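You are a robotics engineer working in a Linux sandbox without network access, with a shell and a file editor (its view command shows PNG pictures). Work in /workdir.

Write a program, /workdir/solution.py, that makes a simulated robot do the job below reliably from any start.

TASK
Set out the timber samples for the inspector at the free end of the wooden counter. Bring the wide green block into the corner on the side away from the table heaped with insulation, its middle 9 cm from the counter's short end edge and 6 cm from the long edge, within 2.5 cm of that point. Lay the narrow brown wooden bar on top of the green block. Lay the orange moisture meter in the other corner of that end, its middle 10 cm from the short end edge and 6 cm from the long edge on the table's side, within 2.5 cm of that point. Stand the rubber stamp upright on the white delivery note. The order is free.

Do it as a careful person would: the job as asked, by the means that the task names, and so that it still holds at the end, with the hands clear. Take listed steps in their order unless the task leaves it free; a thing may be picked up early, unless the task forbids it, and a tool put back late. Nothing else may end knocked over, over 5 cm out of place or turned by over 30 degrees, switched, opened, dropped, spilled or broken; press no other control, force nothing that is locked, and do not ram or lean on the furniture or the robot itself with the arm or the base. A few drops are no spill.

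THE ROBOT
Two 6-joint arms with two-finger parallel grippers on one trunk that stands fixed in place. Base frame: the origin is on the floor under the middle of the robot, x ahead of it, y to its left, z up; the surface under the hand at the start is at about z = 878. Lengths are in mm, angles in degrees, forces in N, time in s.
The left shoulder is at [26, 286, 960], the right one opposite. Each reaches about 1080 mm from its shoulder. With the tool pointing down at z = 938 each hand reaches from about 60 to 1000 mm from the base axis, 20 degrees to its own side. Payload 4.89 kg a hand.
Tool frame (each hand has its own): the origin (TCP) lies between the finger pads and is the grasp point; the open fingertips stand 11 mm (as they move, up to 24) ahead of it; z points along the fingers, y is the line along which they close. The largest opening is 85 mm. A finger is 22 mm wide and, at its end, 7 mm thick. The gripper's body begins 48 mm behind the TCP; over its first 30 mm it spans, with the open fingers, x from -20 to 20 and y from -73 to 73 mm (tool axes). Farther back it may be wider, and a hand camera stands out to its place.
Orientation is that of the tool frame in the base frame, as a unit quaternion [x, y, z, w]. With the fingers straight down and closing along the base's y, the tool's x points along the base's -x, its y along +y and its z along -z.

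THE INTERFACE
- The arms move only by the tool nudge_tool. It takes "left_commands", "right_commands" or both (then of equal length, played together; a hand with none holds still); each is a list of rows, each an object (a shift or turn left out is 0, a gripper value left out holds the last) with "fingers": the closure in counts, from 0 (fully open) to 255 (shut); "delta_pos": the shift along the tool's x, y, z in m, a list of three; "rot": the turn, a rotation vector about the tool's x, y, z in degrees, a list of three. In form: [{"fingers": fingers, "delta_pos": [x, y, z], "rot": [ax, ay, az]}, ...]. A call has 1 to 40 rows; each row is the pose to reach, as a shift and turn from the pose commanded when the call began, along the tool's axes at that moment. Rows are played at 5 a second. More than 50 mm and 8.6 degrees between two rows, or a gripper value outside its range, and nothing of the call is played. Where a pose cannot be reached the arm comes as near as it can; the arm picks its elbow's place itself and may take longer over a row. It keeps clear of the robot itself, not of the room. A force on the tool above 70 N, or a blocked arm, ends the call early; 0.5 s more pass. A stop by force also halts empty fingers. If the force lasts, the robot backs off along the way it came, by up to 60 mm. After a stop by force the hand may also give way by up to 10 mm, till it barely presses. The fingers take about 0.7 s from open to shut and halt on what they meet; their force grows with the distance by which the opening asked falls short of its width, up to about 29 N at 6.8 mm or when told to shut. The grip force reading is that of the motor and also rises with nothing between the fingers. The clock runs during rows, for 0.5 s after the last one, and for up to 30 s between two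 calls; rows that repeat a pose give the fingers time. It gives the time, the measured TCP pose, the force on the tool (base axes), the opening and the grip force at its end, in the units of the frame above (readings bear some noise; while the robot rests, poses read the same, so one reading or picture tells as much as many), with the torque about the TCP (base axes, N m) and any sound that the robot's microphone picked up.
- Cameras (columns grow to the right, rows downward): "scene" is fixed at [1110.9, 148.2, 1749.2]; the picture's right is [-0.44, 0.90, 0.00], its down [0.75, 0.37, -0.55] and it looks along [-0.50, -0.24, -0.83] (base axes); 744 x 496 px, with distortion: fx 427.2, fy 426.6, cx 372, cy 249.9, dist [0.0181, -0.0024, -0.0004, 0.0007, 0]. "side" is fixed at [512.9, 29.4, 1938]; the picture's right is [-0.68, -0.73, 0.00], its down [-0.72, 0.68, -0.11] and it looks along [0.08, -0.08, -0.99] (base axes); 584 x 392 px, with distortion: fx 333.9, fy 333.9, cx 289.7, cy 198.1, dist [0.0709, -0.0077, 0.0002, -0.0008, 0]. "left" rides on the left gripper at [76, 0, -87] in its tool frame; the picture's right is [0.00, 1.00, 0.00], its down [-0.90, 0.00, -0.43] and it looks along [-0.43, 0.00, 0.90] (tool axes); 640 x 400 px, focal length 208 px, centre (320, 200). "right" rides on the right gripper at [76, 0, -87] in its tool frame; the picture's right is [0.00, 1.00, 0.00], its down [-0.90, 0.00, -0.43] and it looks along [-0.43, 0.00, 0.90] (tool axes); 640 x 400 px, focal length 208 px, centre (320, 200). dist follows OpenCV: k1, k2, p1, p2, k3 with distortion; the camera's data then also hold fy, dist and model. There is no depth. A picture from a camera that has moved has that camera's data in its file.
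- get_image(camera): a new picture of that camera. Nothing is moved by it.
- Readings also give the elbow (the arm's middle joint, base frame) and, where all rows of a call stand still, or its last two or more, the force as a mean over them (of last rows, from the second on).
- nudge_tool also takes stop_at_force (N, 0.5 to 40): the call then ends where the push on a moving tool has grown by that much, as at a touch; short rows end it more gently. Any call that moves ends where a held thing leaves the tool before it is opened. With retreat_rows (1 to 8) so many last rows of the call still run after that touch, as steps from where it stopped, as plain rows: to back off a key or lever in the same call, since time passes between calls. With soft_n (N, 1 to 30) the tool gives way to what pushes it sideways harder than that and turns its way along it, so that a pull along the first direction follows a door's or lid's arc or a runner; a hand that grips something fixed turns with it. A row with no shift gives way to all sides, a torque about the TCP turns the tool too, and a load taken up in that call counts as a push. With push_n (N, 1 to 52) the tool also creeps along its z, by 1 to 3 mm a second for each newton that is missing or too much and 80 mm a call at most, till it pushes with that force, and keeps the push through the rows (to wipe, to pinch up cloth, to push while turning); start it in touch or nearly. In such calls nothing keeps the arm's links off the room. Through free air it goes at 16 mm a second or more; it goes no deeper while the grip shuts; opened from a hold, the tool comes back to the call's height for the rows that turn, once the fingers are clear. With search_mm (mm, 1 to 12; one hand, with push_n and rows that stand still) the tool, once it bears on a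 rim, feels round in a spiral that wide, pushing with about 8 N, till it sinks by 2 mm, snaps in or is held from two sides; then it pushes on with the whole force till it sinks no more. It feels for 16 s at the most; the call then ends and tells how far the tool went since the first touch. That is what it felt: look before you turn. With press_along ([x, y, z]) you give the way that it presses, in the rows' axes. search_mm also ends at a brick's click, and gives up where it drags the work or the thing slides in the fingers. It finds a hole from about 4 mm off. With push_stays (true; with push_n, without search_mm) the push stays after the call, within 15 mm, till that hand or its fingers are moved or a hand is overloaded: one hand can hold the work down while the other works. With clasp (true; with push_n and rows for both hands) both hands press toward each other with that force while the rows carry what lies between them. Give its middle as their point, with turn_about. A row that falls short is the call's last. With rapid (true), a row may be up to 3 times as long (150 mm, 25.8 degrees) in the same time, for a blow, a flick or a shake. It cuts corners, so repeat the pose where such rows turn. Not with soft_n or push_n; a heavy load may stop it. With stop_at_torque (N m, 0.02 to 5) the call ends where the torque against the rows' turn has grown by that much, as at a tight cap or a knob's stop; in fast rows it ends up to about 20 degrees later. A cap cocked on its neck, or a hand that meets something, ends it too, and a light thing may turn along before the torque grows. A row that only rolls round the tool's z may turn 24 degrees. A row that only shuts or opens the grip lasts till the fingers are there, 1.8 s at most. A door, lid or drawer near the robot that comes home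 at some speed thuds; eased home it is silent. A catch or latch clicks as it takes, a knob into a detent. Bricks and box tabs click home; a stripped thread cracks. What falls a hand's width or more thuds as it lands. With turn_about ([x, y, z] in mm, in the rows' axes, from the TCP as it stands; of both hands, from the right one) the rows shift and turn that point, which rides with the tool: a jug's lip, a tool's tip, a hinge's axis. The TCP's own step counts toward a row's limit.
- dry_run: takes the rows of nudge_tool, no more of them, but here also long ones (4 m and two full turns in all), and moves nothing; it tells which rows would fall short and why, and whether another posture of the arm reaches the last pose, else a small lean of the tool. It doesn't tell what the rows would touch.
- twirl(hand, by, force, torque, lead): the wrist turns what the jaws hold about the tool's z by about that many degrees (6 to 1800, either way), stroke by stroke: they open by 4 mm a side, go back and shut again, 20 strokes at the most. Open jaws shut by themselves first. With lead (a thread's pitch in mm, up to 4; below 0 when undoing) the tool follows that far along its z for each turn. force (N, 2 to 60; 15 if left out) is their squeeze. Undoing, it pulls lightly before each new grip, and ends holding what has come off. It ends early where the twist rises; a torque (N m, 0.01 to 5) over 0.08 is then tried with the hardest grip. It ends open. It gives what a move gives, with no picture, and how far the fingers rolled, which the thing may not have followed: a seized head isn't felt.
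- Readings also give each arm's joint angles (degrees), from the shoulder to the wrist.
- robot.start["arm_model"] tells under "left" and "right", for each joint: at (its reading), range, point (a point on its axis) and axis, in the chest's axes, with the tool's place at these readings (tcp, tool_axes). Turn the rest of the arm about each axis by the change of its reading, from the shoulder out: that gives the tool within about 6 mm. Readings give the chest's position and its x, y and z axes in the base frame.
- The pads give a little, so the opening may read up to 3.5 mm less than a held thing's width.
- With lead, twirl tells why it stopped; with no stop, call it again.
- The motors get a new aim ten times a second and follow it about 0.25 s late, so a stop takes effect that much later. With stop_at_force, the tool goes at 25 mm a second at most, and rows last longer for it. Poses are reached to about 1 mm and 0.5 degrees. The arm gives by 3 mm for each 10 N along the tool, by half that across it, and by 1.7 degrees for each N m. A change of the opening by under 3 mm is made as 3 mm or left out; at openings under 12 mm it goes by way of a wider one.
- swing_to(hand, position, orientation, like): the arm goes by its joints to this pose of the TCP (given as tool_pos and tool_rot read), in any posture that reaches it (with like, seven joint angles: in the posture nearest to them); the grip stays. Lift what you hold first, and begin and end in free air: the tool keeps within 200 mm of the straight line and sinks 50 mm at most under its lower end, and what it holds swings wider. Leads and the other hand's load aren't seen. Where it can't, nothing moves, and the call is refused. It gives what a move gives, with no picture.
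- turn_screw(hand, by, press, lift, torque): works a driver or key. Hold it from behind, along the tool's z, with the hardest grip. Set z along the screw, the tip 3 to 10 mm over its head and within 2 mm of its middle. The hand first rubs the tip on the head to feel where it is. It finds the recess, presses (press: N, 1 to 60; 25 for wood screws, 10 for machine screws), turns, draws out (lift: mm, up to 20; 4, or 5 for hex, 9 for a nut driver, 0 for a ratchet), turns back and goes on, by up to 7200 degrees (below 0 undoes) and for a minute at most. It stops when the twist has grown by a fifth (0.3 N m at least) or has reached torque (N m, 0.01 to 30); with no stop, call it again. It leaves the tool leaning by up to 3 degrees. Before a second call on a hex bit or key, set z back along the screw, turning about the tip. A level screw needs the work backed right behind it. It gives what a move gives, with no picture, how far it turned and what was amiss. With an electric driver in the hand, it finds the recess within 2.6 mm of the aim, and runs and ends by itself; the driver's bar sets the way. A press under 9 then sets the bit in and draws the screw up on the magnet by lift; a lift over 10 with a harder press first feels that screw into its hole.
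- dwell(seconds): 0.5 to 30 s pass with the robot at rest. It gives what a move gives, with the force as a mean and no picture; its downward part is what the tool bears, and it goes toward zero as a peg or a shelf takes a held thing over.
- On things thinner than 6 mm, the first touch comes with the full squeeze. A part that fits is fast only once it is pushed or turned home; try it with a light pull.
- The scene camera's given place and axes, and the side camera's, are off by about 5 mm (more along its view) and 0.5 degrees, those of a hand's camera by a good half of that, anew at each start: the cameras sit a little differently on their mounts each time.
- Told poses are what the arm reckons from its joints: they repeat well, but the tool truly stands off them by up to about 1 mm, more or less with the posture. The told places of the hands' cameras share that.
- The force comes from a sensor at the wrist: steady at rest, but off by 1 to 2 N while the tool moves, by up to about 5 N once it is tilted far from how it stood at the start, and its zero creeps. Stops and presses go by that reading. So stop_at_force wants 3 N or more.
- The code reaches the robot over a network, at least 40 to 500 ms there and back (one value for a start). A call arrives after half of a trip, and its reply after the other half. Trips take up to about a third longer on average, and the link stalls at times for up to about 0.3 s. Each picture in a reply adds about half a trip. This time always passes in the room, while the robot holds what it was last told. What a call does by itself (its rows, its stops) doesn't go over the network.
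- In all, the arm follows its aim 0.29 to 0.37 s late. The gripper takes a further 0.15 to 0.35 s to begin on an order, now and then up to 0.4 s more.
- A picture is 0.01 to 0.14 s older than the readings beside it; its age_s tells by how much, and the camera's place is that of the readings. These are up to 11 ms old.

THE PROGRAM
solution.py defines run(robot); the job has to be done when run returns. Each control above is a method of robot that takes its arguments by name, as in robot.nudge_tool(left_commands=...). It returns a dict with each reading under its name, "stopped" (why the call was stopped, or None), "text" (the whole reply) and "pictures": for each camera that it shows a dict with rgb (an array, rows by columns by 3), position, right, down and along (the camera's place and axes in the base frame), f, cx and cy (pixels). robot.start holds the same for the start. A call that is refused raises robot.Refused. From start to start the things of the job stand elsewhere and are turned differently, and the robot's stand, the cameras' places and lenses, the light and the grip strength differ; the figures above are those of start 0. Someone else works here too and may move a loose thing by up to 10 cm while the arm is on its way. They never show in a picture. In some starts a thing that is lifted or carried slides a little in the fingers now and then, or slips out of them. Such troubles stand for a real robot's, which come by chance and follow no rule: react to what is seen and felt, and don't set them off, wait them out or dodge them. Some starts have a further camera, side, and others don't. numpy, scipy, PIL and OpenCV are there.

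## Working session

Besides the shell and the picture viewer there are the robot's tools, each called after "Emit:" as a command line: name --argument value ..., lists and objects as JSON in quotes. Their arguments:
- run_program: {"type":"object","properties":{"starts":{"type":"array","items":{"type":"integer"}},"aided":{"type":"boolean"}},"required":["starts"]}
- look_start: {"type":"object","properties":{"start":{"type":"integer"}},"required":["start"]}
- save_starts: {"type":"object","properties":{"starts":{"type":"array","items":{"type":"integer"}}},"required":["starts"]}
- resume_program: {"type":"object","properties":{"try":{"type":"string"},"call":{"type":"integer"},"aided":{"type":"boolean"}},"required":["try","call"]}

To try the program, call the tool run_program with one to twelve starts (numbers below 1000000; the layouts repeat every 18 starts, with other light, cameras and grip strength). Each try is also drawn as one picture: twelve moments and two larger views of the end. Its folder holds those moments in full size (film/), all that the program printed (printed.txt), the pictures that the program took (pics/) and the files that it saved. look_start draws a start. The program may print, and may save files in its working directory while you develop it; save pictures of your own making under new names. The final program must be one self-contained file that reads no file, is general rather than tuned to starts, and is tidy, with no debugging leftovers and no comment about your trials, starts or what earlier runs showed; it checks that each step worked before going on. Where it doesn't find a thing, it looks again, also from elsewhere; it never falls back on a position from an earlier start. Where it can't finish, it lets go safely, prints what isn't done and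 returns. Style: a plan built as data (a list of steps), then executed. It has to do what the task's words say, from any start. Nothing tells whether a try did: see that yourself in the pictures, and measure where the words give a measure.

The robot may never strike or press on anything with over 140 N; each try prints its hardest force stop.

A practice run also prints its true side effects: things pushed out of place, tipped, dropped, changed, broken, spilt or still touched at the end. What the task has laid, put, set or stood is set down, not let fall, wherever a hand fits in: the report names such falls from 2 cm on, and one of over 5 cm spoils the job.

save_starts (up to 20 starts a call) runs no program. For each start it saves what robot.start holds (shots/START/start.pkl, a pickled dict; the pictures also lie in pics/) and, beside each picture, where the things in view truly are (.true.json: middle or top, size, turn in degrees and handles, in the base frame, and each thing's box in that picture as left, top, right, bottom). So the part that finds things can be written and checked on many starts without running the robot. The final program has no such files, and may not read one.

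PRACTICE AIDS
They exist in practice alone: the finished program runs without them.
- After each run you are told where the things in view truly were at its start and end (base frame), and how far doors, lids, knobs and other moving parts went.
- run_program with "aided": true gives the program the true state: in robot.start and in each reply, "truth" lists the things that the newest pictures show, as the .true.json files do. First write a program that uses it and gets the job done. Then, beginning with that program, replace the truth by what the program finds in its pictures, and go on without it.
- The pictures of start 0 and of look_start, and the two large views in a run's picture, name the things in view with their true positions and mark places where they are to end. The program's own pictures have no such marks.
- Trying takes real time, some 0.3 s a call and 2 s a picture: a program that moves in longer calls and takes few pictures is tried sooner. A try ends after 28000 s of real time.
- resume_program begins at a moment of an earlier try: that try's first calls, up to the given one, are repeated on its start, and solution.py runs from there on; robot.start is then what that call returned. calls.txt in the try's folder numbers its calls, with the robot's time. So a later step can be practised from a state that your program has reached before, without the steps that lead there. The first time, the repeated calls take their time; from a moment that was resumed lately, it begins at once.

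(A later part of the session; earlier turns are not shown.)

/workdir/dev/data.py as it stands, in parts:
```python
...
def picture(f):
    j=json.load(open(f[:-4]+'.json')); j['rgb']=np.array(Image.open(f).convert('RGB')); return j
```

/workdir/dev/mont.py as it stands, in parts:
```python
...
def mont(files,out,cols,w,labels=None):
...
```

```bash
cd /workdir; cat dev/parts/4_arm.py dev/parts/5_plan.py
```

```text
# ---------------------------------------------------------------- the arms

@dataclass
class Posture:
    reached: np.ndarray
    yaw: np.ndarray      # of the tool, counted through the wrist's range and not wrapped
    twist: np.ndarray    # of the last joint
    joints: list         # the ends of upper arm, forearm and wrist


class Arm:
    """One arm: what it reaches with its elbow up, and its moves in the base frame."""

    def __init__(self, robot, name):
        self.robot, self.name, self.reading = robot, name, robot.start
        model = robot.start["arm_model"][name]
        points, axes = np.array(model["point"]), np.array(model["axis"])
        self.side = np.sign(points[0, 1])
        self.base = points[0] + robot.start["chest position"]
        self.upper, self.fore = (norm(np.cross(points[j] - points[i], axes[1])) for i, j in ((1, 3), (3, 4)))
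        self.offset = abs((points[5] - points[0]) @ axes[1])
        self.wrist_link = abs((points[6] - points[5]) @ axes[5])
        self.hand_length = abs((model["tcp"] - points[5]) @ axes[6])

    @property
    def pose(self):
        pose = frame(self.reading[self.name + "_tool_pos"])
        pose[:3, :3] = Rotation.from_quat(self.reading[self.name + "_tool_rot"]).as_matrix()
        return pose

    @property
    def gap(self):
        return self.reading[self.name + "_finger_gap"]

    def posture(self, poses):
        fingers, front = poses[..., :3, 2], -poses[..., :3, 0]
        wrist = place_of(poses) - self.hand_length * fingers
        out = wrist - self.base
        radius = np.maximum(norm(out[..., :2]), self.offset)
        heading = np.arctan2(out[..., 1], out[..., 0]) + self.side * np.arcsin(self.offset / radius)
        ahead, left = xyz(np.cos(heading), np.sin(heading)), xyz(-np.sin(heading), np.cos(heading))
        link = np.cross(fingers, left)
        square = np.maximum(norm(link), 1e-6)
        link /= square[..., None]
        knuckle = out - self.wrist_link * link
        far, high = (knuckle * ahead).sum(-1), knuckle[..., 2]
        span, a, b = np.hypot(far, high), self.upper, self.fore
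        bend = np.degrees(np.arccos(np.clip((span ** 2 - a * a - b * b) / (2 * a * b), -1, 1)))
        rise = np.arctan2(high, far) + np.arccos(np.clip((a * a + span ** 2 - b * b) / (2 * a * span), -1, 1))
        elbow = self.base + a * (np.cos(rise)[..., None] * ahead + xyz(z=np.sin(rise)))
        twist = np.degrees(np.arctan2((np.cross(front, link) * fingers).sum(-1), (link * front).sum(-1)))
        inward = -self.side * self.offset * left
        knuckle += self.base
        return Posture((bend > 16) & (bend < 150) & (np.abs(twist) < 166) & (square > 0.5) & (far > 110),
                       np.degrees(heading) + twist, twist,
                       [(self.base + inward, elbow + inward), (elbow, knuckle - inward), (knuckle, wrist)])

    def line(self, start, end, step, turn_step=7.0):
        """Poses on the straight way, turning the way round that the wrist allows."""
        yaws = self.posture(np.stack([start, end])).yaw
        leans = Rotation.from_matrix((frame(yaw=-yaws) @ np.stack([start, end]))[:, :3, :3])
        lean = (leans[0].inv() * leans[1]).as_rotvec(degrees=True)
        shift, turn = place_of(end) - place_of(start), yaws[1] - yaws[0]
        count = int(max(norm(shift) / step, (abs(turn) + norm(lean)) / turn_step)) + 1
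        share = np.arange(1, count + 1) / count
        poses = frame(place_of(start) + np.outer(share, shift), yaws[0] + share * turn)
        leaning = leans[0] * Rotation.from_rotvec(np.outer(share, lean), degrees=True)
        poses[:, :3, :3] = poses[:, :3, :3] @ leaning.as_matrix()
        return poses

    def path(self, waypoints, step=12.0):
        return np.concatenate([self.line(a, b, step, 8.0) for a, b in zip(waypoints, waypoints[1:])])

    def play(self, rows, **options):
        """Returns why the arm stopped early, or None."""
        self.reading = self.robot.nudge_tool(**{self.name + "_commands": rows}, **options)
        return self.reading["stopped"]

    def move(self, target, step=35.0, turn_step=7.0, **options):
        poses = self.line(self.pose, target, step, turn_step)
        for first in range(0, len(poses), 40):
            rows = np.linalg.inv(self.pose) @ poses[first:first + 40]
            turns = Rotation.from_matrix(rows[:, :3, :3]).as_rotvec(degrees=True)
            stopped = self.play([{"delta_pos": (shift / 1000).tolist(), "rot": turn.tolist()}
                                 for shift, turn in zip(place_of(rows), turns)], **options)
            if stopped:
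                return stopped
        return None

    def set_fingers(self, gap):
        counts = int(np.clip((85.5 - gap) * 2.97, 0, 255)) if gap > 0 else 255
        self.play([{"fingers": counts}] * 4)

    def is_at(self, pose, distance, angle):
        off, turned = apart(self.pose, pose)
        return off < distance and turned < angle


# ---------------------------------------------------------------- planning

@dataclass
class Move:
    """One handling of a thing: the tool comes down on path[0] and follows the path."""
    kind: str
    thing: str
    arm: Arm
    gap: float
    path: list
    result: np.ndarray   # where the thing will then be

    @property
    def hover(self):
        return hover_over(self.path[0], self.gap)


class Planner:
    """Plans moves that the arms reach and that keep clear of what the scene holds."""

    def __init__(self, scene, arms):
        self.scene, self.arms = scene, arms

    def room_for(self, arm, poses, body, room):
        """The clearance of body and arm at each tool pose; minus infinity where out of reach."""
        result = np.full(len(poses), -np.inf)
        good = np.flatnonzero(arm.posture(poses).reached & (body.lowest(poses) > TOP + 1))
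        if len(good):
            links = np.concatenate([np.linspace(a, b, 6) for a, b in arm.posture(poses[good]).joints])
            result[good] = np.minimum(body.clearance(poses[good], room),
                                      room.distances(links).min((0, 2), initial=np.inf) - 65)
        return result

    def way_in(self, arm, poses, gap, room):
        """The least clearance of the hand between hovering and being at each pose."""
        hover = hover_over(poses, gap)
        gaps = self.room_for(arm, poses, hand_solid(gap), room)
        for share in (0.2, 0.45, 1.0):
            good = gaps > 0
            between = poses[good] + share * (hover[good] - poses[good])
            gaps[good] = np.minimum(gaps[good], self.room_for(arm, between, hand_solid(gap), room))
        return gaps

    @staticmethod
    def effort(arm, poses):
        """A slight liking for what the arm is near to, and for an untwisted wrist."""
        distance, angle = apart(arm.pose, poses)
        return np.minimum(distance / 8 + angle / 2, 12) + np.abs(arm.posture(poses).twist) / 30

    def travel(self, arm, target, gap):
        """Waypoints that take the empty hand to the target, high over the counter."""
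        start, room = arm.pose, self.scene.room()
        hand = hand_solid(gap) + hand_solid(arm.gap)
        ends = np.stack([start, target])
        inward = (arm.base - place_of(ends)) * (1, 1, 0)
        drawn_in = list(shifted(ends, 0.2 * inward + xyz(z=30)))
        home = frame(arm.base + (450, -100 * arm.side, 130), pitch=180)
        for vias in ([], drawn_in[:1], drawn_in[1:], drawn_in, [home], [drawn_in[0], home, drawn_in[1]]):
            poses = arm.path([start, *vias, target], 25)
            poses = poses[apart(poses, start)[0] > 30 * bool(vias)]
            floor = min(TOP + HOVER, hand.lowest(ends).min()) - 8
            if (self.room_for(arm, poses, hand, room) > TIGHT).all() and (hand.lowest(poses) > floor).all():
                return [*vias, target]
        raise Trouble(f"the {arm.name} hand has no clear way")

    def viewpoint(self, point, distance, swing=0.0):
        """An arm, and a tool pose from which its camera sees the point, as steeply as can be."""
        options = []
        for arm in self.arms:
            out = point - arm.base
            heading = np.degrees(np.arctan2(out[1], out[0])) + swing
            slant = np.arange(10 + 15 * bool(swing), 62, 4)
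            sights = frame(point, heading, pitch=180 - slant) @ frame((0, 0, -distance))
            poses = sights @ frame(pitch=12) @ frame((-76, 0, 87))
            good = self.room_for(arm, poses, hand_solid(85), self.scene.room()) > ROOMY
            good &= hand_solid(85).lowest(poses) > TOP + HOVER
            if good.any():
                options.append((norm(out), arm, poses[good.argmax()]))
        return min(options, key=lambda option: option[0])[1:] if options else None

    # Carrying

    @staticmethod
    def grasps(name, pose):
        """Tool poses that take the thing, its pose in the tool after each, and their costs."""
        thing = THINGS[name]
        grip, lying = thing.grip, pose[2, 2] < 0.7
        yaws = np.arange(0, 360, 30) if grip.round and not lying else (0, 180)
        offset, yaw, skew, roll, tilt = grid(grip.offsets, yaws, grip.skews, grip.rolls,
                                             (0, -12, 12, -22, 22, -30, 30, -38, 38, -45, 45))
        level = frame(apply(pose, np.array([grip.point], float))[0], yaw_of(pose, 2 * lying))
        points = level @ frame(xyz(offset))
        tools = (points @ frame(yaw=yaw + skew, roll=roll, pitch=180 + tilt)
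                 @ frame((0, 0, grip.depth - fingertip(grip.width))))
        low = np.minimum(*(hand_solid(gap).lowest(tools) for gap in (grip.width, grip.opening)))
        rise = np.maximum(TOP + 3 - low, 0)
        tools = raised(tools, rise)
        held = points @ frame(yaw=skew) @ np.linalg.inv(points) @ pose
        own = hand_solid(grip.opening).clearance(tools, thing.solid.at(pose))
        costs = (0.7 * np.abs(offset) + 2 * np.abs(skew) + 5 * np.abs(roll) + 0.8 * np.abs(tilt)
                 + 3 * np.maximum(ROOMY - own, 0))
        good = (rise < 11) & (own > 4)
        return tools[good], (np.linalg.inv(tools) @ held)[good], costs[good]

    def picks(self, arm, name, margin):
        """Those grasps with which this arm can lift the thing from where it is."""
        thing, room = THINGS[name], self.scene.room(without=name)
        tools, holds, costs = self.grasps(name, self.scene.poses[name])
        gaps = self.way_in(arm, tools, thing.grip.opening, room)
        gaps = np.minimum(gaps, thing.solid.clearance(raised(tools @ holds, LIFT), room))
        good = (gaps > margin) & arm.posture(raised(tools, LIFT + 10)).reached
        costs = costs + 2 * np.maximum(2 * ROOMY - gaps, 0) + self.effort(arm, tools)
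        best = np.flatnonzero(good)[np.argsort(costs[good])[:60]]
        return tools[best], holds[best], costs[best]

    @staticmethod
    def reaches(arm, name, holds, targets):
        """For each hold and target of the thing: 0 where the arm reaches it, else infinity."""
        tools = targets @ np.linalg.inv(holds)[:, None]
        hovers = hover_over(tools, THINGS[name].grip.opening)
        good = arm.posture(raised(tools, LIFT + 5)).reached & arm.posture(hovers).reached
        return np.where(good & (tools[..., 2, 2] < -0.6), 0, np.inf)

    def stopovers(self, name, goals, goal_costs):
        """Free spots on the counter from which the goal can be reached, with what that costs."""
        thing, scene = THINGS[name], self.scene
        x, y, yaw = grid(np.arange(100, COUNTER_WIDTH - 90, 45), np.arange(100, 800, 45), np.arange(0, 360, 30))
        spots = scene.corner @ frame(xyz(x, y), yaw)
        walls = scene.room(without=name).walls(TOP + HOVER)
        spots = spots[thing.solid.clearance(spots, walls, 60.0) > 45]
        spots = spots[thing.solid.clearance(spots, scene.solid("note").walls(TOP + 1)) > 12]
        _, holds, costs = self.grasps(name, frame((0, 0, TOP)))
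        plain = np.argsort(costs)[:24]
        holds, costs = holds[plain], costs[plain]
        onward = np.full(len(spots), np.inf)
        for arm in self.arms:
            to_goal = costs + (self.reaches(arm, name, holds, goals) + goal_costs).min(1)
            # Tried a little further out, so that the second grasp is not at the very limit.
            further = shifted(spots, 0.02 * (place_of(spots) - arm.base) * (1, 1, 0))
            onward = np.minimum(onward, (to_goal[:, None] + self.reaches(arm, name, holds, further)).min(0))
        detour = (norm(place_of(spots) - place_of(scene.poses[name]))
                  + norm(place_of(spots) - place_of(goals[0])))
        good = np.isfinite(onward)
        return spots[good], (70 + onward + detour / 25)[good]

    def carry(self, name, goals, goal_costs, margin):
        """The best way to lift the thing to one of its goal poses, or to a stopover."""
        thing, room = THINGS[name], self.scene.room(without=name)
        good = thing.solid.clearance(raised(goals, LIFT), room) > TIGHT
        if not good.any():
            raise Trouble(f"the place for the {name} is taken")
        goals, goal_costs = goals[good], goal_costs[good]
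        spots, spot_costs = self.stopovers(name, goals, goal_costs)
        targets, target_costs = np.concatenate([goals, spots]), np.concatenate([goal_costs, spot_costs])
        options = []
        for arm in self.arms:
            tools, holds, costs = self.picks(arm, name, margin)
            if not len(tools):
                continue
            places = targets @ np.linalg.inv(holds)[:, None]
            turns = np.abs(arm.posture(places).yaw - arm.posture(tools).yaw[:, None])
            totals = costs[:, None] + target_costs + self.reaches(arm, name, holds, targets) + turns / 15
            pick, target = np.unravel_index(np.argsort(totals, axis=None)[:150], totals.shape)
            gaps = self.way_in(arm, places[pick, target], thing.grip.opening, room)
            options += [(totals[i, j], arm, tools[i], holds[i], targets[j])
                        for i, j, gap in zip(pick, target, gaps) if gap > margin and totals[i, j] < np.inf]
        for _, arm, tool, hold, target in sorted(options, key=lambda option: option[0])[:8]:
            place = target @ np.linalg.inv(hold)
            route = self.route(arm, name, hold, tool, place, margin)
            if route:
                return Move("carry", name, arm, thing.grip.opening, [tool, *route, place], target)
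        return None

    def route(self, arm, name, hold, pick, place, margin):
        """Waypoints from over the pick to over the place: low, and round what is in the way."""
        thing, room = THINGS[name], self.scene.room(without=name)
        load = thing.solid.at(hold)
        body = hand_solid(thing.grip.width) + load
        start, end = raised(pick, LIFT), raised(place, LIFT)
        # A thing that is set upright on the way needs height to swing down.
        start = raised(start, TOP + LIFT - min(load.lowest(arm.line(start, shifted(
            end, place_of(start) - place_of(end)), 10)).min(), TOP + LIFT))
        x, y = grid(np.arange(70, COUNTER_WIDTH - 60, 40), np.arange(70, 800, 40))
        spots = apply(self.scene.corner, xyz(x, y))
        level = max(start[2, 3], end[2, 3])
        turning = arm.line(start, end, 10)
        detours = sum(norm((spots - place_of(pose))[:, :2]) for pose in (start, end))
        detours += norm((spots - place_of(end))[:, :2]) * (end[2, 3] - start[2, 3] > 10) / 4
        for extra in (0, 30, 60, 90):
            first, last = (raised(pose, (level + extra - pose[2, 3]) * bool(extra)) for pose in (start, end))
            vias = np.concatenate([shifted(pose, spots * (1, 1, 0) + xyz(z=level + extra) - place_of(pose))
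                                   for pose in (turning[len(turning) // 2], end, start)])
            order = np.argsort(np.concatenate([detours, detours + 20, detours + 20]))[:360]
            vias = vias[order][self.room_for(arm, vias[order], body, room) > 25]
            for via in [[]] + [[pose] for pose in vias[:90]]:
                poses = arm.path([first, *via, last])
                # Near its ends the way need be no clearer than the ends are.
                from_ends = np.minimum(apart(poses, first)[0], apart(poses, last)[0])
                wanted = np.minimum(margin + from_ends / 5, 22)
                gaps = self.room_for(arm, poses, body, room)
                # Less will do underneath.
                if (gaps > TIGHT).all() and (
                        np.maximum(gaps, self.room_for(arm, raised(poses, 10), body, room)) > wanted).all():
                    return [first, *via, last] + [end] * bool(extra)
        return None

    # Sliding

    def contacts(self, name, here, room, drag_weight):
        """Ways to have fingers on the thing: (kind, tool pose in its axes, gap, ways, cost a mm)."""
        thing, found = THINGS[name], []
        middle, halves = place_of(thing.solid.frames[0]) * (1, 1, 0), thing.solid.halves[0]
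        for way, flip in itertools.product(thing.push_ways, (0, 180)):
            back, side = halves[:2] if way[0] else halves[1::-1]
            for gap, weight in ((min(2 * side - 32, 70), 1.0), (22, 1.5)):
                at = middle - xyz(*way) * (back + 11) + xyz(z=8 + fingertip(gap))
                found.append(("push", frame(at, 90 * way[1] + flip, pitch=180), gap, [way], weight))
        index, yaw, tilt = grid(range(len(thing.press_points)), np.arange(0, 360, 30), (0, -30, 30, 42))
        points = xyz(*np.array(thing.press_points)[index].T, thing.height)
        tools = frame(points, yaw, pitch=180 + tilt) @ frame((0, 0, -fingertip(0)))
        tools = raised(tools, 11 * np.abs(np.sin(np.radians(tilt))))
        own = hand_solid(0).clearance(raised(tools, 6), thing.solid)
        # Narrow things would tip if dragged sideways.
        ways = [w for w in itertools.product((-1, 0, 1), repeat=2) if any(w) and (halves[1] > 40 or not w[1])]
        for arm in self.arms:
            gaps = self.way_in(arm, here @ tools, 0, room)
            costs = (norm(points[:, :2] * (0.25, 0.5)) + np.abs(tilt) + 3 * np.maximum(20 - gaps, 0) + yaw % 90 / 5
                     + self.effort(arm, here @ tools))
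            good = np.flatnonzero((gaps > TIGHT) & (own > 5))
            found += [("drag", tools[i], 0, ways, drag_weight) for i in good[np.argsort(costs[good])[:2]]]
        return found

    def liftable(self, name, cells):
        """Whether the thing could be lifted with ease from each of these poses."""
        thing, room = THINGS[name], self.scene.room(without=name)
        _, holds, costs = self.grasps(name, frame((0, 0, TOP)))
        free = thing.solid.clearance(raised(cells, LIFT), room) > 2 * ROOMY + 4
        done = np.zeros(len(cells), bool)
        for arm in self.arms:
            reached = np.isfinite(self.reaches(arm, name, holds[costs < 80][::3], cells))
            for hold, good in list(zip(holds[costs < 80][::3], reached))[:400]:
                left = good & free & ~done
                if left.any():
                    done[left] = self.room_for(arm, cells[left] @ np.linalg.inv(hold),
                                               hand_solid(thing.grip.opening), room) > 2 * ROOMY + 4
        return done

    def slide(self, name, goal=None, drag_weight=3.0):
        """The first stroke of the best series that slides the thing to the goal.

        Without a goal, it goes to where it can be lifted. The search runs over a grid of
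        places, with one layer for each way to have the fingers on the thing.
        """
        thing, scene, pose = THINGS[name], self.scene, self.scene.poses[name]
        room = scene.room(without=name)
        # Two fingers square the thing to themselves, so pushes may turn it toward its goal.
        askew = 0 if goal is None else wrap(yaw_of(goal) - yaw_of(pose), 90)
        here = frame(place_of(pose), yaw_of(pose) + np.clip(askew, -12, 12))
        way = np.zeros(2) if goal is None else place_of(np.linalg.inv(here) @ goal)[:2]
        counts = np.round(way / 10).astype(int)
        pitch = np.where(counts == 0, 10, way / np.where(counts == 0, 1, counts))
        spread = (32, 10) if goal is None else (12, 12)
        i, j = grid(*(np.arange(min(c, 0) - s, max(c, 0) + s + 1) for c, s in zip(counts, spread)))
        cells = here @ frame(xyz(i * pitch[0], j * pitch[1]))
        gaps = thing.solid.clearance(cells, room.walls(TOP + thing.solid.corners()[..., 2].max()))
        paper = thing.solid.clearance(cells, scene.solid("note").walls(TOP + 1))
        inset = scene.inset(place_of(cells))
        at_start = (i == 0) & (j == 0)
        good = (gaps > min(TIGHT, gaps[at_start][0] - 1)) & (inset > min(35, inset[at_start][0] - 1))
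        i, j, cells = i[good], j[good], cells[good]
        risk = (np.maximum(15 - gaps, 0) / 2 + np.maximum(12 - paper, 0) + np.maximum(50 - inset, 0) / 10)[good]
        number = {key: k for k, key in enumerate(zip(i.tolist(), j.tolist()))}
        size, start = len(cells), number[0, 0]
        if goal is None:
            ends = np.flatnonzero(self.liftable(name, cells))
        else:
            ends = np.flatnonzero((i == counts[0]) & (j == counts[1]))

        layers, edges, everywhere = [None], [], np.arange(size)
        neighbours = {(a, b): np.array([number.get((p + a, q + b), -1) for p, q in number])
                      for a, b in itertools.product((-1, 0, 1), repeat=2)}
        for contact, arm in itertools.product(self.contacts(name, here, room, drag_weight), self.arms):
            kind, tool, gap, ways, weight = contact
            entry = shifted(tool, -20 * xyz(*ways[0])) if kind == "push" else tool
            clear = self.room_for(arm, cells @ tool, hand_solid(gap), room)
            clear[~arm.posture(hover_over(cells @ tool, gap)).reached] = -np.inf
            enter = np.minimum(clear, self.room_for(arm, cells @ entry, hand_solid(gap), room))
            enter[~arm.posture(hover_over(cells @ entry, gap)).reached] = -np.inf
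            base, ok = len(layers) * size, clear > TIGHT
            layers.append((kind, arm, gap, tool, entry))
            toll = 120 + 25 * np.maximum(14 - enter, 0) + 3 * self.effort(arm, cells @ entry)
            edges.append((everywhere[enter > TIGHT], base + everywhere[enter > TIGHT], toll[enter > TIGHT]))
            edges.append((base + everywhere[ok], everywhere[ok], np.ones(ok.sum())))
            for step in ways:
                to = neighbours[step]
                can = ok & (to >= 0) & ok[to]
                # Pressed down, a thing catches on the seams between the counter's boards.
                crosswise = abs(here[:3, :3] @ xyz(*step) @ scene.corner[:3, 0]) * (kind == "drag")
                cost = 10 * (norm(step) * (weight + risk[to] + np.maximum(12 - clear[to], 0) / 2) + crosswise)
                # Dragged by a point that does not lead its middle, it swings round.
                cost += norm(place_of(tool)[:2] - max(place_of(tool)[:2] @ step, 0) * np.array(step) / norm(step) ** 2) * (kind == "drag")
                edges.append((base + everywhere[can], base + to[can], cost[can]))
        tails, heads, costs = map(np.concatenate, zip(*edges))
        graph = sparse.csr_matrix((costs, (tails, heads)), shape=(len(layers) * size,) * 2)
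        totals, before = dijkstra(graph, indices=start, return_predecessors=True)
        ends = ends[np.isfinite(totals[ends]) & (ends != start)]
        if not len(ends):
            return None

        nodes = [ends[totals[ends].argmin()]]
        while nodes[0] != start:
            nodes.insert(0, before[nodes[0]])
        kind, arm, gap, tool, entry = layers[nodes[1] // size]
        stroke = cells[[node % size for node in itertools.takewhile(lambda node: node >= size, nodes[1:])]]
        waypoints = stroke[-1:] if kind == "push" else [*stroke[2:-1:2], stroke[-1]]
        return Move(kind, name, arm, gap, [here @ entry] + [cell @ tool for cell in waypoints], stroke[-1])
```

```bash
cd /workdir; cat dev/parts/6_job.py; for f in aided log data vis t_track fake showlog slides; do echo "#### $f"; cat dev/$f.py; done
```

```text
# ---------------------------------------------------------------- the job

class Job:
    def __init__(self, robot):
        self.robot = robot
        self.arms = [Arm(robot, "left"), Arm(robot, "right")]
        self.scene = Scene()
        self.planner = Planner(self.scene, self.arms)
        self.slips = 0   # drags that the thing did not follow

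    # Getting about

    @staticmethod
    def rest_pose(arm):
        return frame(arm.base + (330, 260 * arm.side, 220), 30 * arm.side, pitch=180)

    def travel(self, arm, target, gap):
        """Takes the empty hand to the target, with the other arm out of its way."""
        for other in self.arms:
            if other is not arm and not other.is_at(self.rest_pose(other), 30, 20):
                self.fly(other, self.rest_pose(other), 85)
        self.fly(arm, target, gap)

    def fly(self, arm, target, gap):
        self.rise(arm)
        for waypoint in self.planner.travel(arm, target, gap):
            if arm.move(waypoint):
                raise Trouble(f"the {arm.name} hand was stopped on its way")
        if not arm.is_at(target, 3, 1.5):
            arm.move(target)
        if not arm.is_at(target, 8, 4):
            raise Trouble(f"the {arm.name} hand fell short")
        if abs(arm.gap - gap) > 3:
            arm.set_fingers(gap)

    @staticmethod
    def rise(arm):
        """Draws the hand up from between the things."""
        for _ in range(3):
            if hand_solid(arm.gap).lowest(arm.pose) < TOP + HOVER - 15:
                arm.move(hover_over(arm.pose, arm.gap), step=15)

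    @staticmethod
    def come_down(arm, move, beyond=0.0):
        """Lowers the hand on the start of the move by feel. Returns whether it touched anything."""
        arm.move(move.hover)
        target = shifted(move.path[0], xyz(z=-beyond))
        return bool(arm.move(target, step=4, stop_at_force=5))

    # Handling

    def carry(self, move):
        arm, grip = move.arm, THINGS[move.thing].grip
        pick, lifted, *route, place = move.path
        if self.come_down(arm, move) and not arm.is_at(pick, 5, 5):
            return "the hand met something on its way down"
        expected = self.scene.poses[move.thing]
        if self.glance(arm, move.thing) and apart(self.scene.poses[move.thing], expected)[0] > 12:
            return "it is no longer between the fingers"
        arm.set_fingers(0)
        mishap = None
        if not grip.width - 9 < arm.gap < grip.width + 9:
            mishap = f"the jaws closed to {arm.gap:.0f} mm"
        mishap = mishap or arm.move(lifted, step=4, stop_at_force=12)
        for waypoint in route:
            mishap = mishap or arm.move(waypoint, step=16, turn_step=5)
        self.look(arm)
        if not mishap and arm.gap < grip.width - 9:
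            mishap = "it slipped out"
        if not mishap and not arm.is_at(route[-1], 8, 5):
            mishap = "the arm fell short"
        if arm.gap > grip.width - 9 and arm.pose[2, 3] > pick[2, 3] + 3:
            lowest = raised(arm.pose, pick[2, 3] - arm.pose[2, 3]) if mishap else place
            if not arm.move(raised(lowest, -4), step=2, stop_at_force=4):
                mishap = mishap or "no support was felt under it"
        self.scene.poses[move.thing] = self.scene.settled(arm.pose @ np.linalg.inv(place) @ move.result, move)
        arm.set_fingers(move.gap)
        return mishap

    def push(self, move):
        arm, (start, end) = move.arm, move.path
        if self.come_down(arm, move) and not arm.is_at(start, 5, 5):
            return "the hand met something on its way down"
        mishap = arm.move(end, step=6, stop_at_force=14)
        way = place_of(end) - place_of(start)
        self.scene.poses[move.thing] = shifted(move.result, (place_of(arm.pose) - place_of(end)) * (1, 1, 0))
        arm.move(shifted(arm.pose, -7 * way / norm(way)))
        return mishap

    def drag(self, move):
        arm, name = move.arm, move.thing
        if not self.come_down(arm, move, beyond=7) or not arm.is_at(move.path[0], 8, 5):
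            return "its top was not felt where it should be"
        press = {"push_n": min(14 + 5 * self.slips, 24), "press_along": (-arm.pose[2, :3]).tolist()}
        arm.play([{}] * 4, **press)
        start, level = self.scene.poses[name], arm.pose[2, 3]
        mishap = None
        for waypoint in move.path[1:]:
            mishap = arm.move(raised(waypoint, arm.pose[2, 3] - waypoint[2, 3]), step=5, stop_at_force=25, **press)
            expected = shifted(start, (place_of(arm.pose) - place_of(move.path[0])) * (1, 1, 0))
            self.scene.poses[name] = expected
            self.glance(arm, name)
            if abs(arm.pose[2, 3] - level) > 3 or apart(self.scene.poses[name], expected)[0] > 12:
                mishap = "it did not follow the finger"
            if mishap:
                self.slips += 1
                break
        arm.move(raised(arm.pose, 10), step=5)
        return mishap

    # Looking

    def glance(self, arm, name):
        """Takes a picture from where the hand is. Returns whether the thing was found in it."""
        return self.scene.update([self.look(arm)], name)

    def look(self, arm):
        return View(self.robot.get_image(camera=arm.name), arm)

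    def look_at(self, point, distance, swing=0.0):
        """A picture of that point by whichever hand is nearer, or None if neither can see it."""
        viewpoint = self.planner.viewpoint(point, distance, swing)
        if viewpoint is None:
            return None
        self.travel(*viewpoint, 85)
        return self.look(viewpoint[0])

    def survey(self):
        points = apply(self.scene.corner, xyz((540, 130, 130, 540), (130, 130, 500, 560)))
        views = [view for point in points if (view := self.look_at(point, 420))]
        self.scene.survey(views)

    def find(self, name):
        raise Trouble(f"the {name} was not found")

    # Steps

    def goal_of(self, step):
        """The pose in which the step's thing is to end."""
        if step.on:
            return raised(self.scene.poses[step.on], THINGS[step.on].height)
        # The robot stands at the counter's open side; the table adjoins the other one.
        across = step.from_side if step.side == "open" else COUNTER_WIDTH - step.from_side
        return self.scene.corner @ frame((across, step.from_end, 0), 90)

    def is_done(self, step):
        pose, goal = self.scene.poses[step.thing], self.goal_of(step)
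        off = place_of(pose) - place_of(goal)
        return norm(off[:2]) < step.within and abs(off[2]) < 10 and pose[2, 2] > 0.95

    def next_move(self, step, easy_only):
        name, goal, planner = step.thing, self.goal_of(step), self.planner
        drag_weight = 3.0 * 2 ** self.slips
        if THINGS[name].grip is None:
            return planner.slide(name, goal, drag_weight)
        turns = np.arange(0, 360, 15)
        askew = np.abs(wrap(turns, 180)) * (not THINGS[name].grip.round)
        allowed = askew <= (15 if step.on else 90)
        goals, costs = goal @ frame(yaw=turns[allowed]), 0.6 * askew[allowed]
        move = planner.carry(name, goals, costs, ROOMY)
        if move or easy_only:
            return move
        if THINGS[name].press_points:
            move = planner.slide(name, None, drag_weight)
        return move or planner.carry(name, goals, costs, TIGHT)

    def do(self, step, easy_only):
        """Moves the step's thing until it is seen to be in its place."""
        name, hovering = step.thing, None
        for _ in range(30):
            if self.is_done(step):
                return
            move = self.next_move(step, easy_only)
            if move is None:
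                raise Trouble(f"no clear way to move the {name} was found")
            arm = move.arm
            if arm is hovering and arm.is_at(move.hover, 20, 16):
                self.fly(arm, move.hover, move.gap)
                mishap = getattr(self, move.kind)(move)
                if mishap:
                    print(f"{name}: {mishap}; looking again")
                self.rise(arm)
            else:
                self.travel(arm, move.hover, 85)
            if arm.gap < 80:
                arm.set_fingers(85)
            hovering = arm
            if not self.glance(arm, name):
                self.find(name)
        raise Trouble(f"the {name} would not come to its place")

    def finish(self):
        for arm in self.arms:
            self.fly(arm, self.rest_pose(arm), 85)


def run(robot):
    job = Job(robot)
    job.scene.first_sight(robot.start)
    job.survey()
    for easy_only, step in itertools.product((True, False), PLAN):
        try:
            job.do(step, easy_only)
        except Trouble as trouble:
            print(f"Not done: {step.text}: {trouble}")
    job.survey()
    job.finish()
#### aided


# ======== dev: truth instead of vision, and logging
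import json, time
NAMES = {"treated block": "block", "rough cleat": "bar", "moisture meter": "meter", "rubber stamp": "stamp", "delivery note": "note"}
TRUE = {}
def absorb(reply):
    t = reply.get("truth") or []
    t = t["things"] if isinstance(t, dict) else t
    for o in t: TRUE[o["name"]] = o
def true_pose(name):
    if name == "planks":
        return true_corner() @ frame((149.5, 885.5, 0), 97) @ frame((-435, 0, 0))
    o = [v for k, v in TRUE.items() if NAMES.get(k) == name][0]
    c = o["centre"]
    if name == "note":
        q = np.array(o["own_corners"]); d = q[2] - q[1]
        return frame((c[0], c[1], TOP), np.degrees(np.arctan2(d[1], d[0])))
    z = o["foot_top_z"][0]
    return frame((c[0], c[1], z), o["yaw"] + 90 * (name == "meter"))
def true_corner():
    c = TRUE["counter frame"]["centre"]
    return frame((c[0] - 336.5, c[1] - 953.5, TOP))
class View:
    def __init__(self, reply, arm): absorb(reply)
def _first(self, start):
    absorb(start); self.corner = true_corner(); self.poses["planks"] = true_pose("planks")
def _survey(self, views):
    for n in THINGS:
        p = true_pose(n)
        if n in self.poses and apart(p, self.poses[n])[0] > 7: print("   MOVED", n, place_of(self.poses[n]).round(), round(yaw_of(self.poses[n])), "->", place_of(p).round(), round(yaw_of(p)))
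        self.poses[n] = p
def _update(self, views, name): _survey(self, views); return True
def _settled(self, pose, move): return frame((pose[0, 3], pose[1, 3], move.result[2, 3]), yaw_of(pose))
Scene.first_sight, Scene.survey, Scene.update, Scene.settled = _first, _survey, _update, _settled
#### log


# ======== dev: logging
import json, time
def _fmt(p):
    z = p[:3, 2]
    return f"{place_of(p).round().astype(int).tolist()} yaw {wrap(yaw_of(p) + 180):.0f} tilt {np.degrees(np.arccos(min(1, -z[2]))):.0f} roll {np.degrees(np.arcsin(p[2, 1])):.0f}"
_next = Job.next_move
def _next_move(self, step, easy):
    t = time.process_time(); m = _next(self, step, easy)
    if m is None: print("plan", step.thing, None)
    else: m.note = (f"{m.kind} {m.thing} {m.arm.name} gap {m.gap} from {_fmt(m.path[0])} n={len(m.path)} zmax {max(p[2,3] for p in m.path):.0f} -> {place_of(m.result).round().astype(int).tolist()} yaw {yaw_of(m.result):.0f} ({time.process_time() - t:.1f}s)")
    return m
Job.next_move = _next_move
def _wrapkind(kind):
    f = getattr(Job, kind)
    def g(self, move):
        print(f"#{self.robot.n} {move.note}"); return f(self, move)
    setattr(Job, kind, g)
for _k in ("carry", "push", "drag"): _wrapkind(_k)
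class Spy:
    def __init__(self, robot):
        self.r, self.start, self.Refused, self.n, self.log = robot, robot.start, robot.Refused, 0, []
    def __getattr__(self, k):
        f = getattr(self.r, k)
        def g(**kw):
            r = f(**kw); self.n += 1
            h = "left" if "left_commands" in kw or kw.get("camera") == "left" else "right"
            e = {"n": self.n, "call": k, "hand": h, "cam": kw.get("camera"), "opt": {a: b for a, b in kw.items() if "commands" not in a}}
            e.update({a: r.get(b) for a, b in (("t", "time_s"), ("stopped", "stopped"), ("pos", h + "_tool_pos"), ("rot", h + "_tool_rot"), ("gap", h + "_finger_gap"), ("F", h + "_contact_force"), ("M", h + "_moment"), ("q", h + "_joint angles"), ("truth", "truth"))})
            e["sound"] = [l for l in r["text"].split("\n") if "sound" in l or "heard" in l]
            if e["sound"]: print("   SOUND", self.n, e["sound"])
            if e["stopped"] and "as was asked" not in e["stopped"]: print("   STOP", self.n, e["stopped"][:110])
            self.log.append(e)
            return r
        return g
_run = run
def run(robot):
    spy = Spy(robot)
    try: _run(spy)
    finally: json.dump(spy.log, open("log.json", "w"), default=lambda o: np.asarray(o).tolist())
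#### data
"""Pictures of logged runs with truth."""
import json,glob,os,pickle,numpy as np,cv2
from PIL import Image
def load(run):
    L=json.load(open(run+'/log.json'))
    files=sorted((f for f in glob.glob(run+'/pics/*.png') if not os.path.basename(f).startswith('000')),key=lambda f:int(os.path.basename(f).split('_')[0]))
    out=[]; last={}; seen={}; k=0
    for e in L:
        t=e['truth'] or []; t=t['things'] if isinstance(t,dict) else t
        if e['call']=='get_image':
            f=files[k]; k+=1; assert e['cam'] in f
            out.append(dict(file=f,cam=e['cam'],n=e['n'],truth={**seen,**{o['name']:o for o in t}},now={o['name'] for o in t},hand=last.get(e['cam']),entry=e))
        else: last[e['hand']]=e
        seen.update({o['name']:o for o in t})
    return out
def picture(f):
    j=json.load(open(f[:-4]+'.json')); j['rgb']=np.array(Image.open(f).convert('RGB')); return j
#### vis
import sys; sys.path[:0]=['/workdir','/workdir/dev']
import types,glob,time
from data import *; from mont import mont
S=types.ModuleType('S'); sys.modules['S']=S
exec(''.join(open(f).read() for f in sorted(glob.glob('/workdir/dev/parts/*.py'))),S.__dict__)
src=open('/workdir/dev/aided.py').read(); exec(src[:src.index('class View')] if 'class View' in src else src,S.__dict__)
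def tool(d):
    h=d['hand']; T=S.frame(h['pos']); T[:3,:3]=S.Rotation.from_quat(h['rot']).as_matrix(); return T
def view(d):
    v=S.View(picture(d['file']),S.hand_solid(d['hand']['gap']).at(tool(d))); v.file=d['file']; return v
def truths(d):
    S.TRUE.clear(); S.TRUE.update(d['truth']); t={n:S.true_pose(n) for n in S.THINGS}; t['counter']=S.true_corner(); return t
def err(n,p,t):
    e=S.place_of(p)-S.place_of(t); return np.r_[e[:2],S.wrap(S.yaw_of(p)-S.yaw_of(t),360 if n in('meter','planks','counter') else 180)]
def hidden(t,n):
    return sum([S.THINGS[k].solid.at(t[k]) for k in S.THINGS if k not in(n,'note') and not(k=='block' and n=='bar' and t['bar'][2,3]>900)],S.Solid.of())
def draw(v,poses,rgb=None):
    im=picture(v.file)['rgb'] if rgb is None else rgb
    for n,p in poses.items():
        o=S.LOOKS[n].outline; foot,top=(S.apply(p,S.xyz(o[:,0],o[:,1],z)) for z in o[:,4:].T); out=S.xyz(o[:,2],o[:,3])@p[:3,:3].T
        P=np.where((((v.eye-foot)*out).sum(-1)>0)[:,None],foot,top)
        for u in v.pixels(P):
            if abs(u).max()<2000: cv2.circle(im,tuple(np.int32(u*8)),6,(0,0,255),-1,cv2.LINE_AA,3)
    return im
np.set_printoptions(precision=2,suppress=True,linewidth=200)
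#### t_track
from vis import *
import pickle
from multiprocessing import Pool
def around(c,reach,step,turn,ts):
    x,y,a=S.grid(np.arange(-reach,reach+1,step),np.arange(-reach,reach+1,step),np.arange(-turn,turn+1,ts))
    return S.frame(S.place_of(c)+S.xyz(x,y),S.yaw_of(c)+a)
def one(run):
  out=[]; rng=np.random.default_rng(0); last=None
  for d in load(run):
    if d['hand']['pos'][2]>1060: continue
    t=truths(d); n=min(('stamp','bar','meter','block'),key=lambda n:np.linalg.norm(S.place_of(t[n])[:2]-d['hand']['pos'][:2])-(n=='block')*20-(n=='bar')*21*(t['bar'][2,3]>900))
    v=view(d); t0=time.process_time(); s=S.Search([v],S.LOOKS[n],hidden(t,n))
    g=around(t[n]@S.frame(S.xyz(*rng.uniform(-20,20,2)),rng.uniform(-10,10)),110,S.LOOKS[n].reach*1.2,24,8)
    p,q=s.best(g); dt=time.process_time()-t0
    far=g[S.apart(g,t[n])[0]>0]
    _,qf=S.Search([v],S.LOOKS[n],hidden(t,n)+S.THINGS[n].solid.at(t[n])).best(g)
    e=err(n,p,t[n]); T=tool(d); et=T[:3,:3].T@np.r_[e[:2],0]
    out.append(dict(file=d['file'],n=n,e=e,et=et,q=q,qf=qf,dt=dt,p=p,t=t[n],z=d['hand']['pos'][2],gap=d['hand']['gap'],run=run,cam=d['cam'],d=d))
  return out
if __name__=='__main__':
  R=sum(Pool(2).map(one,sorted(sum((glob.glob(a) for a in sys.argv[1:]),[]))),[])
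  pickle.dump(R,open('/tmp/track.pkl','wb'))
  for n in('stamp','bar','meter','block'):
    r=[a for a in R if a['n']==n]; e=np.array([a['e'] for a in r])
    print(n,len(r),'err',np.percentile(S.norm(e[:,:2]),[50,90,99,100]),'yaw',np.percentile(abs(e[:,2]),[50,90,100]),'q',np.percentile([a['q'] for a in r],[0,2,10,50]),'false',np.percentile([a['qf'] for a in r],[50,90,98,100]),'t',np.mean([a['dt'] for a in r]).round(2),'bias',np.median([a['et'] for a in r],0))
  bad=sorted(R,key=lambda a:-S.norm(a['e'][:2]))[:6]+sorted(R,key=lambda a:a['q'])[:6]
  mont([draw(view(a['d']),{a['n']:a['p']}) for a in bad],'dev/m1.png',3,640,[f"{a['file'][5:]} {a['e']} q {a['q']:.2f}" for a in bad])
#### fake
"""Kinematic stand-in for the robot: checks planning offline."""
import sys; sys.path[:0]=['/workdir','/workdir/dev']
import numpy as np, solution as S, truth as T
def setup(s):
    st=T.start(s); st['truth']=list(T.truth(s).values())
    class R:
        start=st; n=0
    job=S.Job(R); job.scene.first_sight(st); job.scene.survey([])
    return job
def put(arm,p,gap=85):
    arm.reading=dict(arm.reading); arm.reading[arm.name+'_tool_pos']=S.place_of(p); arm.reading[arm.name+'_tool_rot']=S.Rotation.from_matrix(p[:3,:3]).as_quat(); arm.reading[arm.name+'_finger_gap']=gap
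def go(job,arm,p):
    for o in job.arms:
        if o is not arm: job.planner.travel(o,job.rest_pose(o),85); put(o,job.rest_pose(o))
    job.planner.travel(arm,p,85); put(arm,p)
def sim(job):
    for easy,step in S.itertools.product((True,False),S.PLAN):
        for k in range(8):
            if job.is_done(step): break
            m=job.next_move(step,easy)
            if m is None: print('later' if easy else 'FAIL',step.thing); break
            print(m.note); go(job,m.arm,m.hover); put(m.arm,S.hover_over(m.path[-1],m.gap)); job.scene.poses[step.thing]=m.result
        else: print('LOOP')
if __name__=='__main__':
  for s in map(int,sys.argv[1:]):
    print('==',s); job=setup(s)
    for p in S.apply(job.scene.corner,S.xyz((540,130,130,540),(130,130,500,560))):
        go(job,*job.planner.viewpoint(p,420))
    sim(job)
#### showlog
import json,sys,numpy as np
N={"treated block": "block", "rough cleat": "bar", "moisture meter": "meter", "rubber stamp": "stamp","delivery note":"note"}
L=json.load(open(sys.argv[1]+'/log.json')); a,b=int(sys.argv[2]),int(sys.argv[3])
for e in L[a-1:b]:
    t=e['truth'] or []; t=t['things'] if isinstance(t,dict) else t
    tr={N[o['name']]:([round(v) for v in o['centre']],round(o.get('yaw',0))) for o in t if o['name'] in N and (len(sys.argv)<5 or N[o['name']] in sys.argv[4:])}
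    print(e['n'],e['call'][:5],e['hand'][0],e['t'],e['pos'],'gap',e['gap'],'F',e['F'],{k[:6]:v for k,v in e['opt'].items() if k!='press_along'},(e['stopped'] or '')[:50],tr or '')
#### slides
import json,sys,glob,numpy as np
N={"rough cleat": "bar", "moisture meter": "meter", "rubber stamp": "stamp"}
for d in sorted(sum((glob.glob(a) for a in sys.argv[1:]),[])):
    L=[e for e in json.load(open(d+'/log.json')) if e['call']=='nudge_tool']
    held=None
    for p,e in zip(L,L[1:]):
        t=e['truth'] or []; t=t['things'] if isinstance(t,dict) else t
        t={N[o['name']]:o for o in t if o['name'] in N}
        if held is None and p['gap']>e['gap']+8 and 20<e['gap']<64 and e['pos'][2]<960 and t:
            n=min(t,key=lambda n:np.linalg.norm(np.subtract(t[n]['centre'],e['pos'])))
            held=n; z0=t[n]['centre'][2]-e['pos'][2]; zp=e['pos'][2]; out=[]; t0=e['t']; g0=e['gap']
        elif held:
            if held in t: out.append((round(e['t']-t0,1),round(e['pos'][2]-zp),round(t[held]['centre'][2]-e['pos'][2]-z0),e['gap']))
            if abs(e['gap']-g0)>9:
                if max(abs(o[2]) for o in out)>2: print(d[5:],held,g0,out)
                held=None
```

View /workdir/start0/pics/000_scene.png

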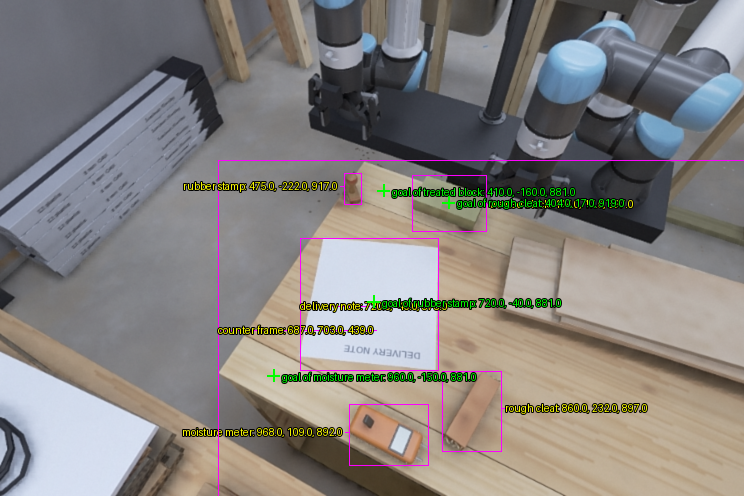

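```bash
cd /workdir; cat dev/mont.py dev/truth.py; ls runs/005_start0/pics | head -40; dev/py dev/t_track.py 'runs/00[56]_*'
```

```text
import sys
from PIL import Image, ImageDraw
def mont(files,out,cols,w,labels=None):
    ims=[Image.open(f).convert('RGB') if isinstance(f,str) else Image.fromarray(f) for f in files]
    h=max(int(i.height*w/i.width) for i in ims)
    rows=(len(ims)+cols-1)//cols
    M=Image.new('RGB',(cols*w,rows*h))
    for k,i in enumerate(ims):
        M.paste(i.resize((w,int(i.height*w/i.width)),Image.LANCZOS),((k%cols)*w,(k//cols)*h))
        ImageDraw.Draw(M).text(((k%cols)*w+3,(k//cols)*h+3),str(labels[k] if labels else files[k] if isinstance(files[k],str) else k),fill=(255,0,0))
    M.save(out)
if __name__=='__main__':
    mont(sys.argv[4:],sys.argv[1],int(sys.argv[2]),int(sys.argv[3]))
import json,glob,pickle,numpy as np
def truth(s):
    seen={}
    for f in glob.glob(f'/workdir/shots/{s}/pics/*.true.json'):
        for o in json.load(open(f))['things']: seen[o['name']]=o
    return seen
def start(s): return pickle.load(open(f'/workdir/shots/{s}/start.pkl','rb'))
def rect(c,size,yaw):
    a=np.radians(yaw);u=np.array([np.cos(a),np.sin(a)]);v=np.array([-u[1],u[0]])
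    return np.array([np.array(c[:2])+i*u*size[0]/2+j*v*size[1]/2 for i,j in((1,1),(1,-1),(-1,-1),(-1,1))])
000_left.json
000_left.png
000_right.json
000_right.png
000_scene.json
000_scene.png
000_side.json
000_side.png
004_right.json
004_right.png
006_right.json
006_right.png
010_left.json
010_left.png
013_left.json
013_left.png
016_left.json
016_left.png
031_left.json
031_left.png
037_right.json
037_right.png
049_right.json
049_right.png
053_left.json
053_left.png
062_left.json
062_left.png
064_left.json
064_left.png
081_left.json
081_left.png
083_left.json
083_left.png
096_left.json
096_left.png
100_right.json
100_right.png
112_right.json
112_right.png
stamp 60 err [2.28 4.19 6.16 6.96] yaw [1.68 3.78 8.6 ] q [0.21 0.34 0.47 0.56] false [0.13 0.22 0.31 0.36] t 0.1 bias [-0.41  0.39  0.  ]
bar 97 err [ 3.54  7.61 38.23 88.8 ] yaw [ 0.38  1.22 29.09] q [0.   0.19 0.31 0.57] false [0.12 0.22 0.29 0.31] t 0.07 bias [-0.36  0.94  0.  ]
meter 91 err [ 3.68  5.77 21.43 43.42] yaw [0.41 1.33 4.31] q [0.28 0.32 0.4  0.61] false [0.08 0.2  0.26 0.32] t 0.07 bias [-1.39  0.71  0.5 ]
block 188 err [3.03 4.92 7.85 7.91] yaw [0.32 0.84 2.22] q [0.23 0.35 0.63 0.67] false [0.06 0.21 0.34 0.67] t 0.07 bias [-0.12  1.13  0.  ]
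```

```bash
cd /workdir; cat > /tmp/a.py <<'E'
from vis import *
fs=[f'shots/{s}/pics/000_{c}.png' for s in (0,3,6,9,12,15) for c in ('left','right')]
import os
print(os.listdir('shots/0'), os.listdir('shots/0/pics'))
mont([picture(f)['rgb'] for f in fs],'dev/m2.png',4,480,fs)
E
dev/py /tmp/a.py
```

```text
['start.pkl', 'pics'] ['000_scene.png', '000_left.json', '000_left.png', '000_side.true.json', '000_scene.json', '000_scene.true.json', '000_right.true.json', '000_right.png', '000_left.true.json', '000_side.json', '000_right.json', '000_side.png']
```

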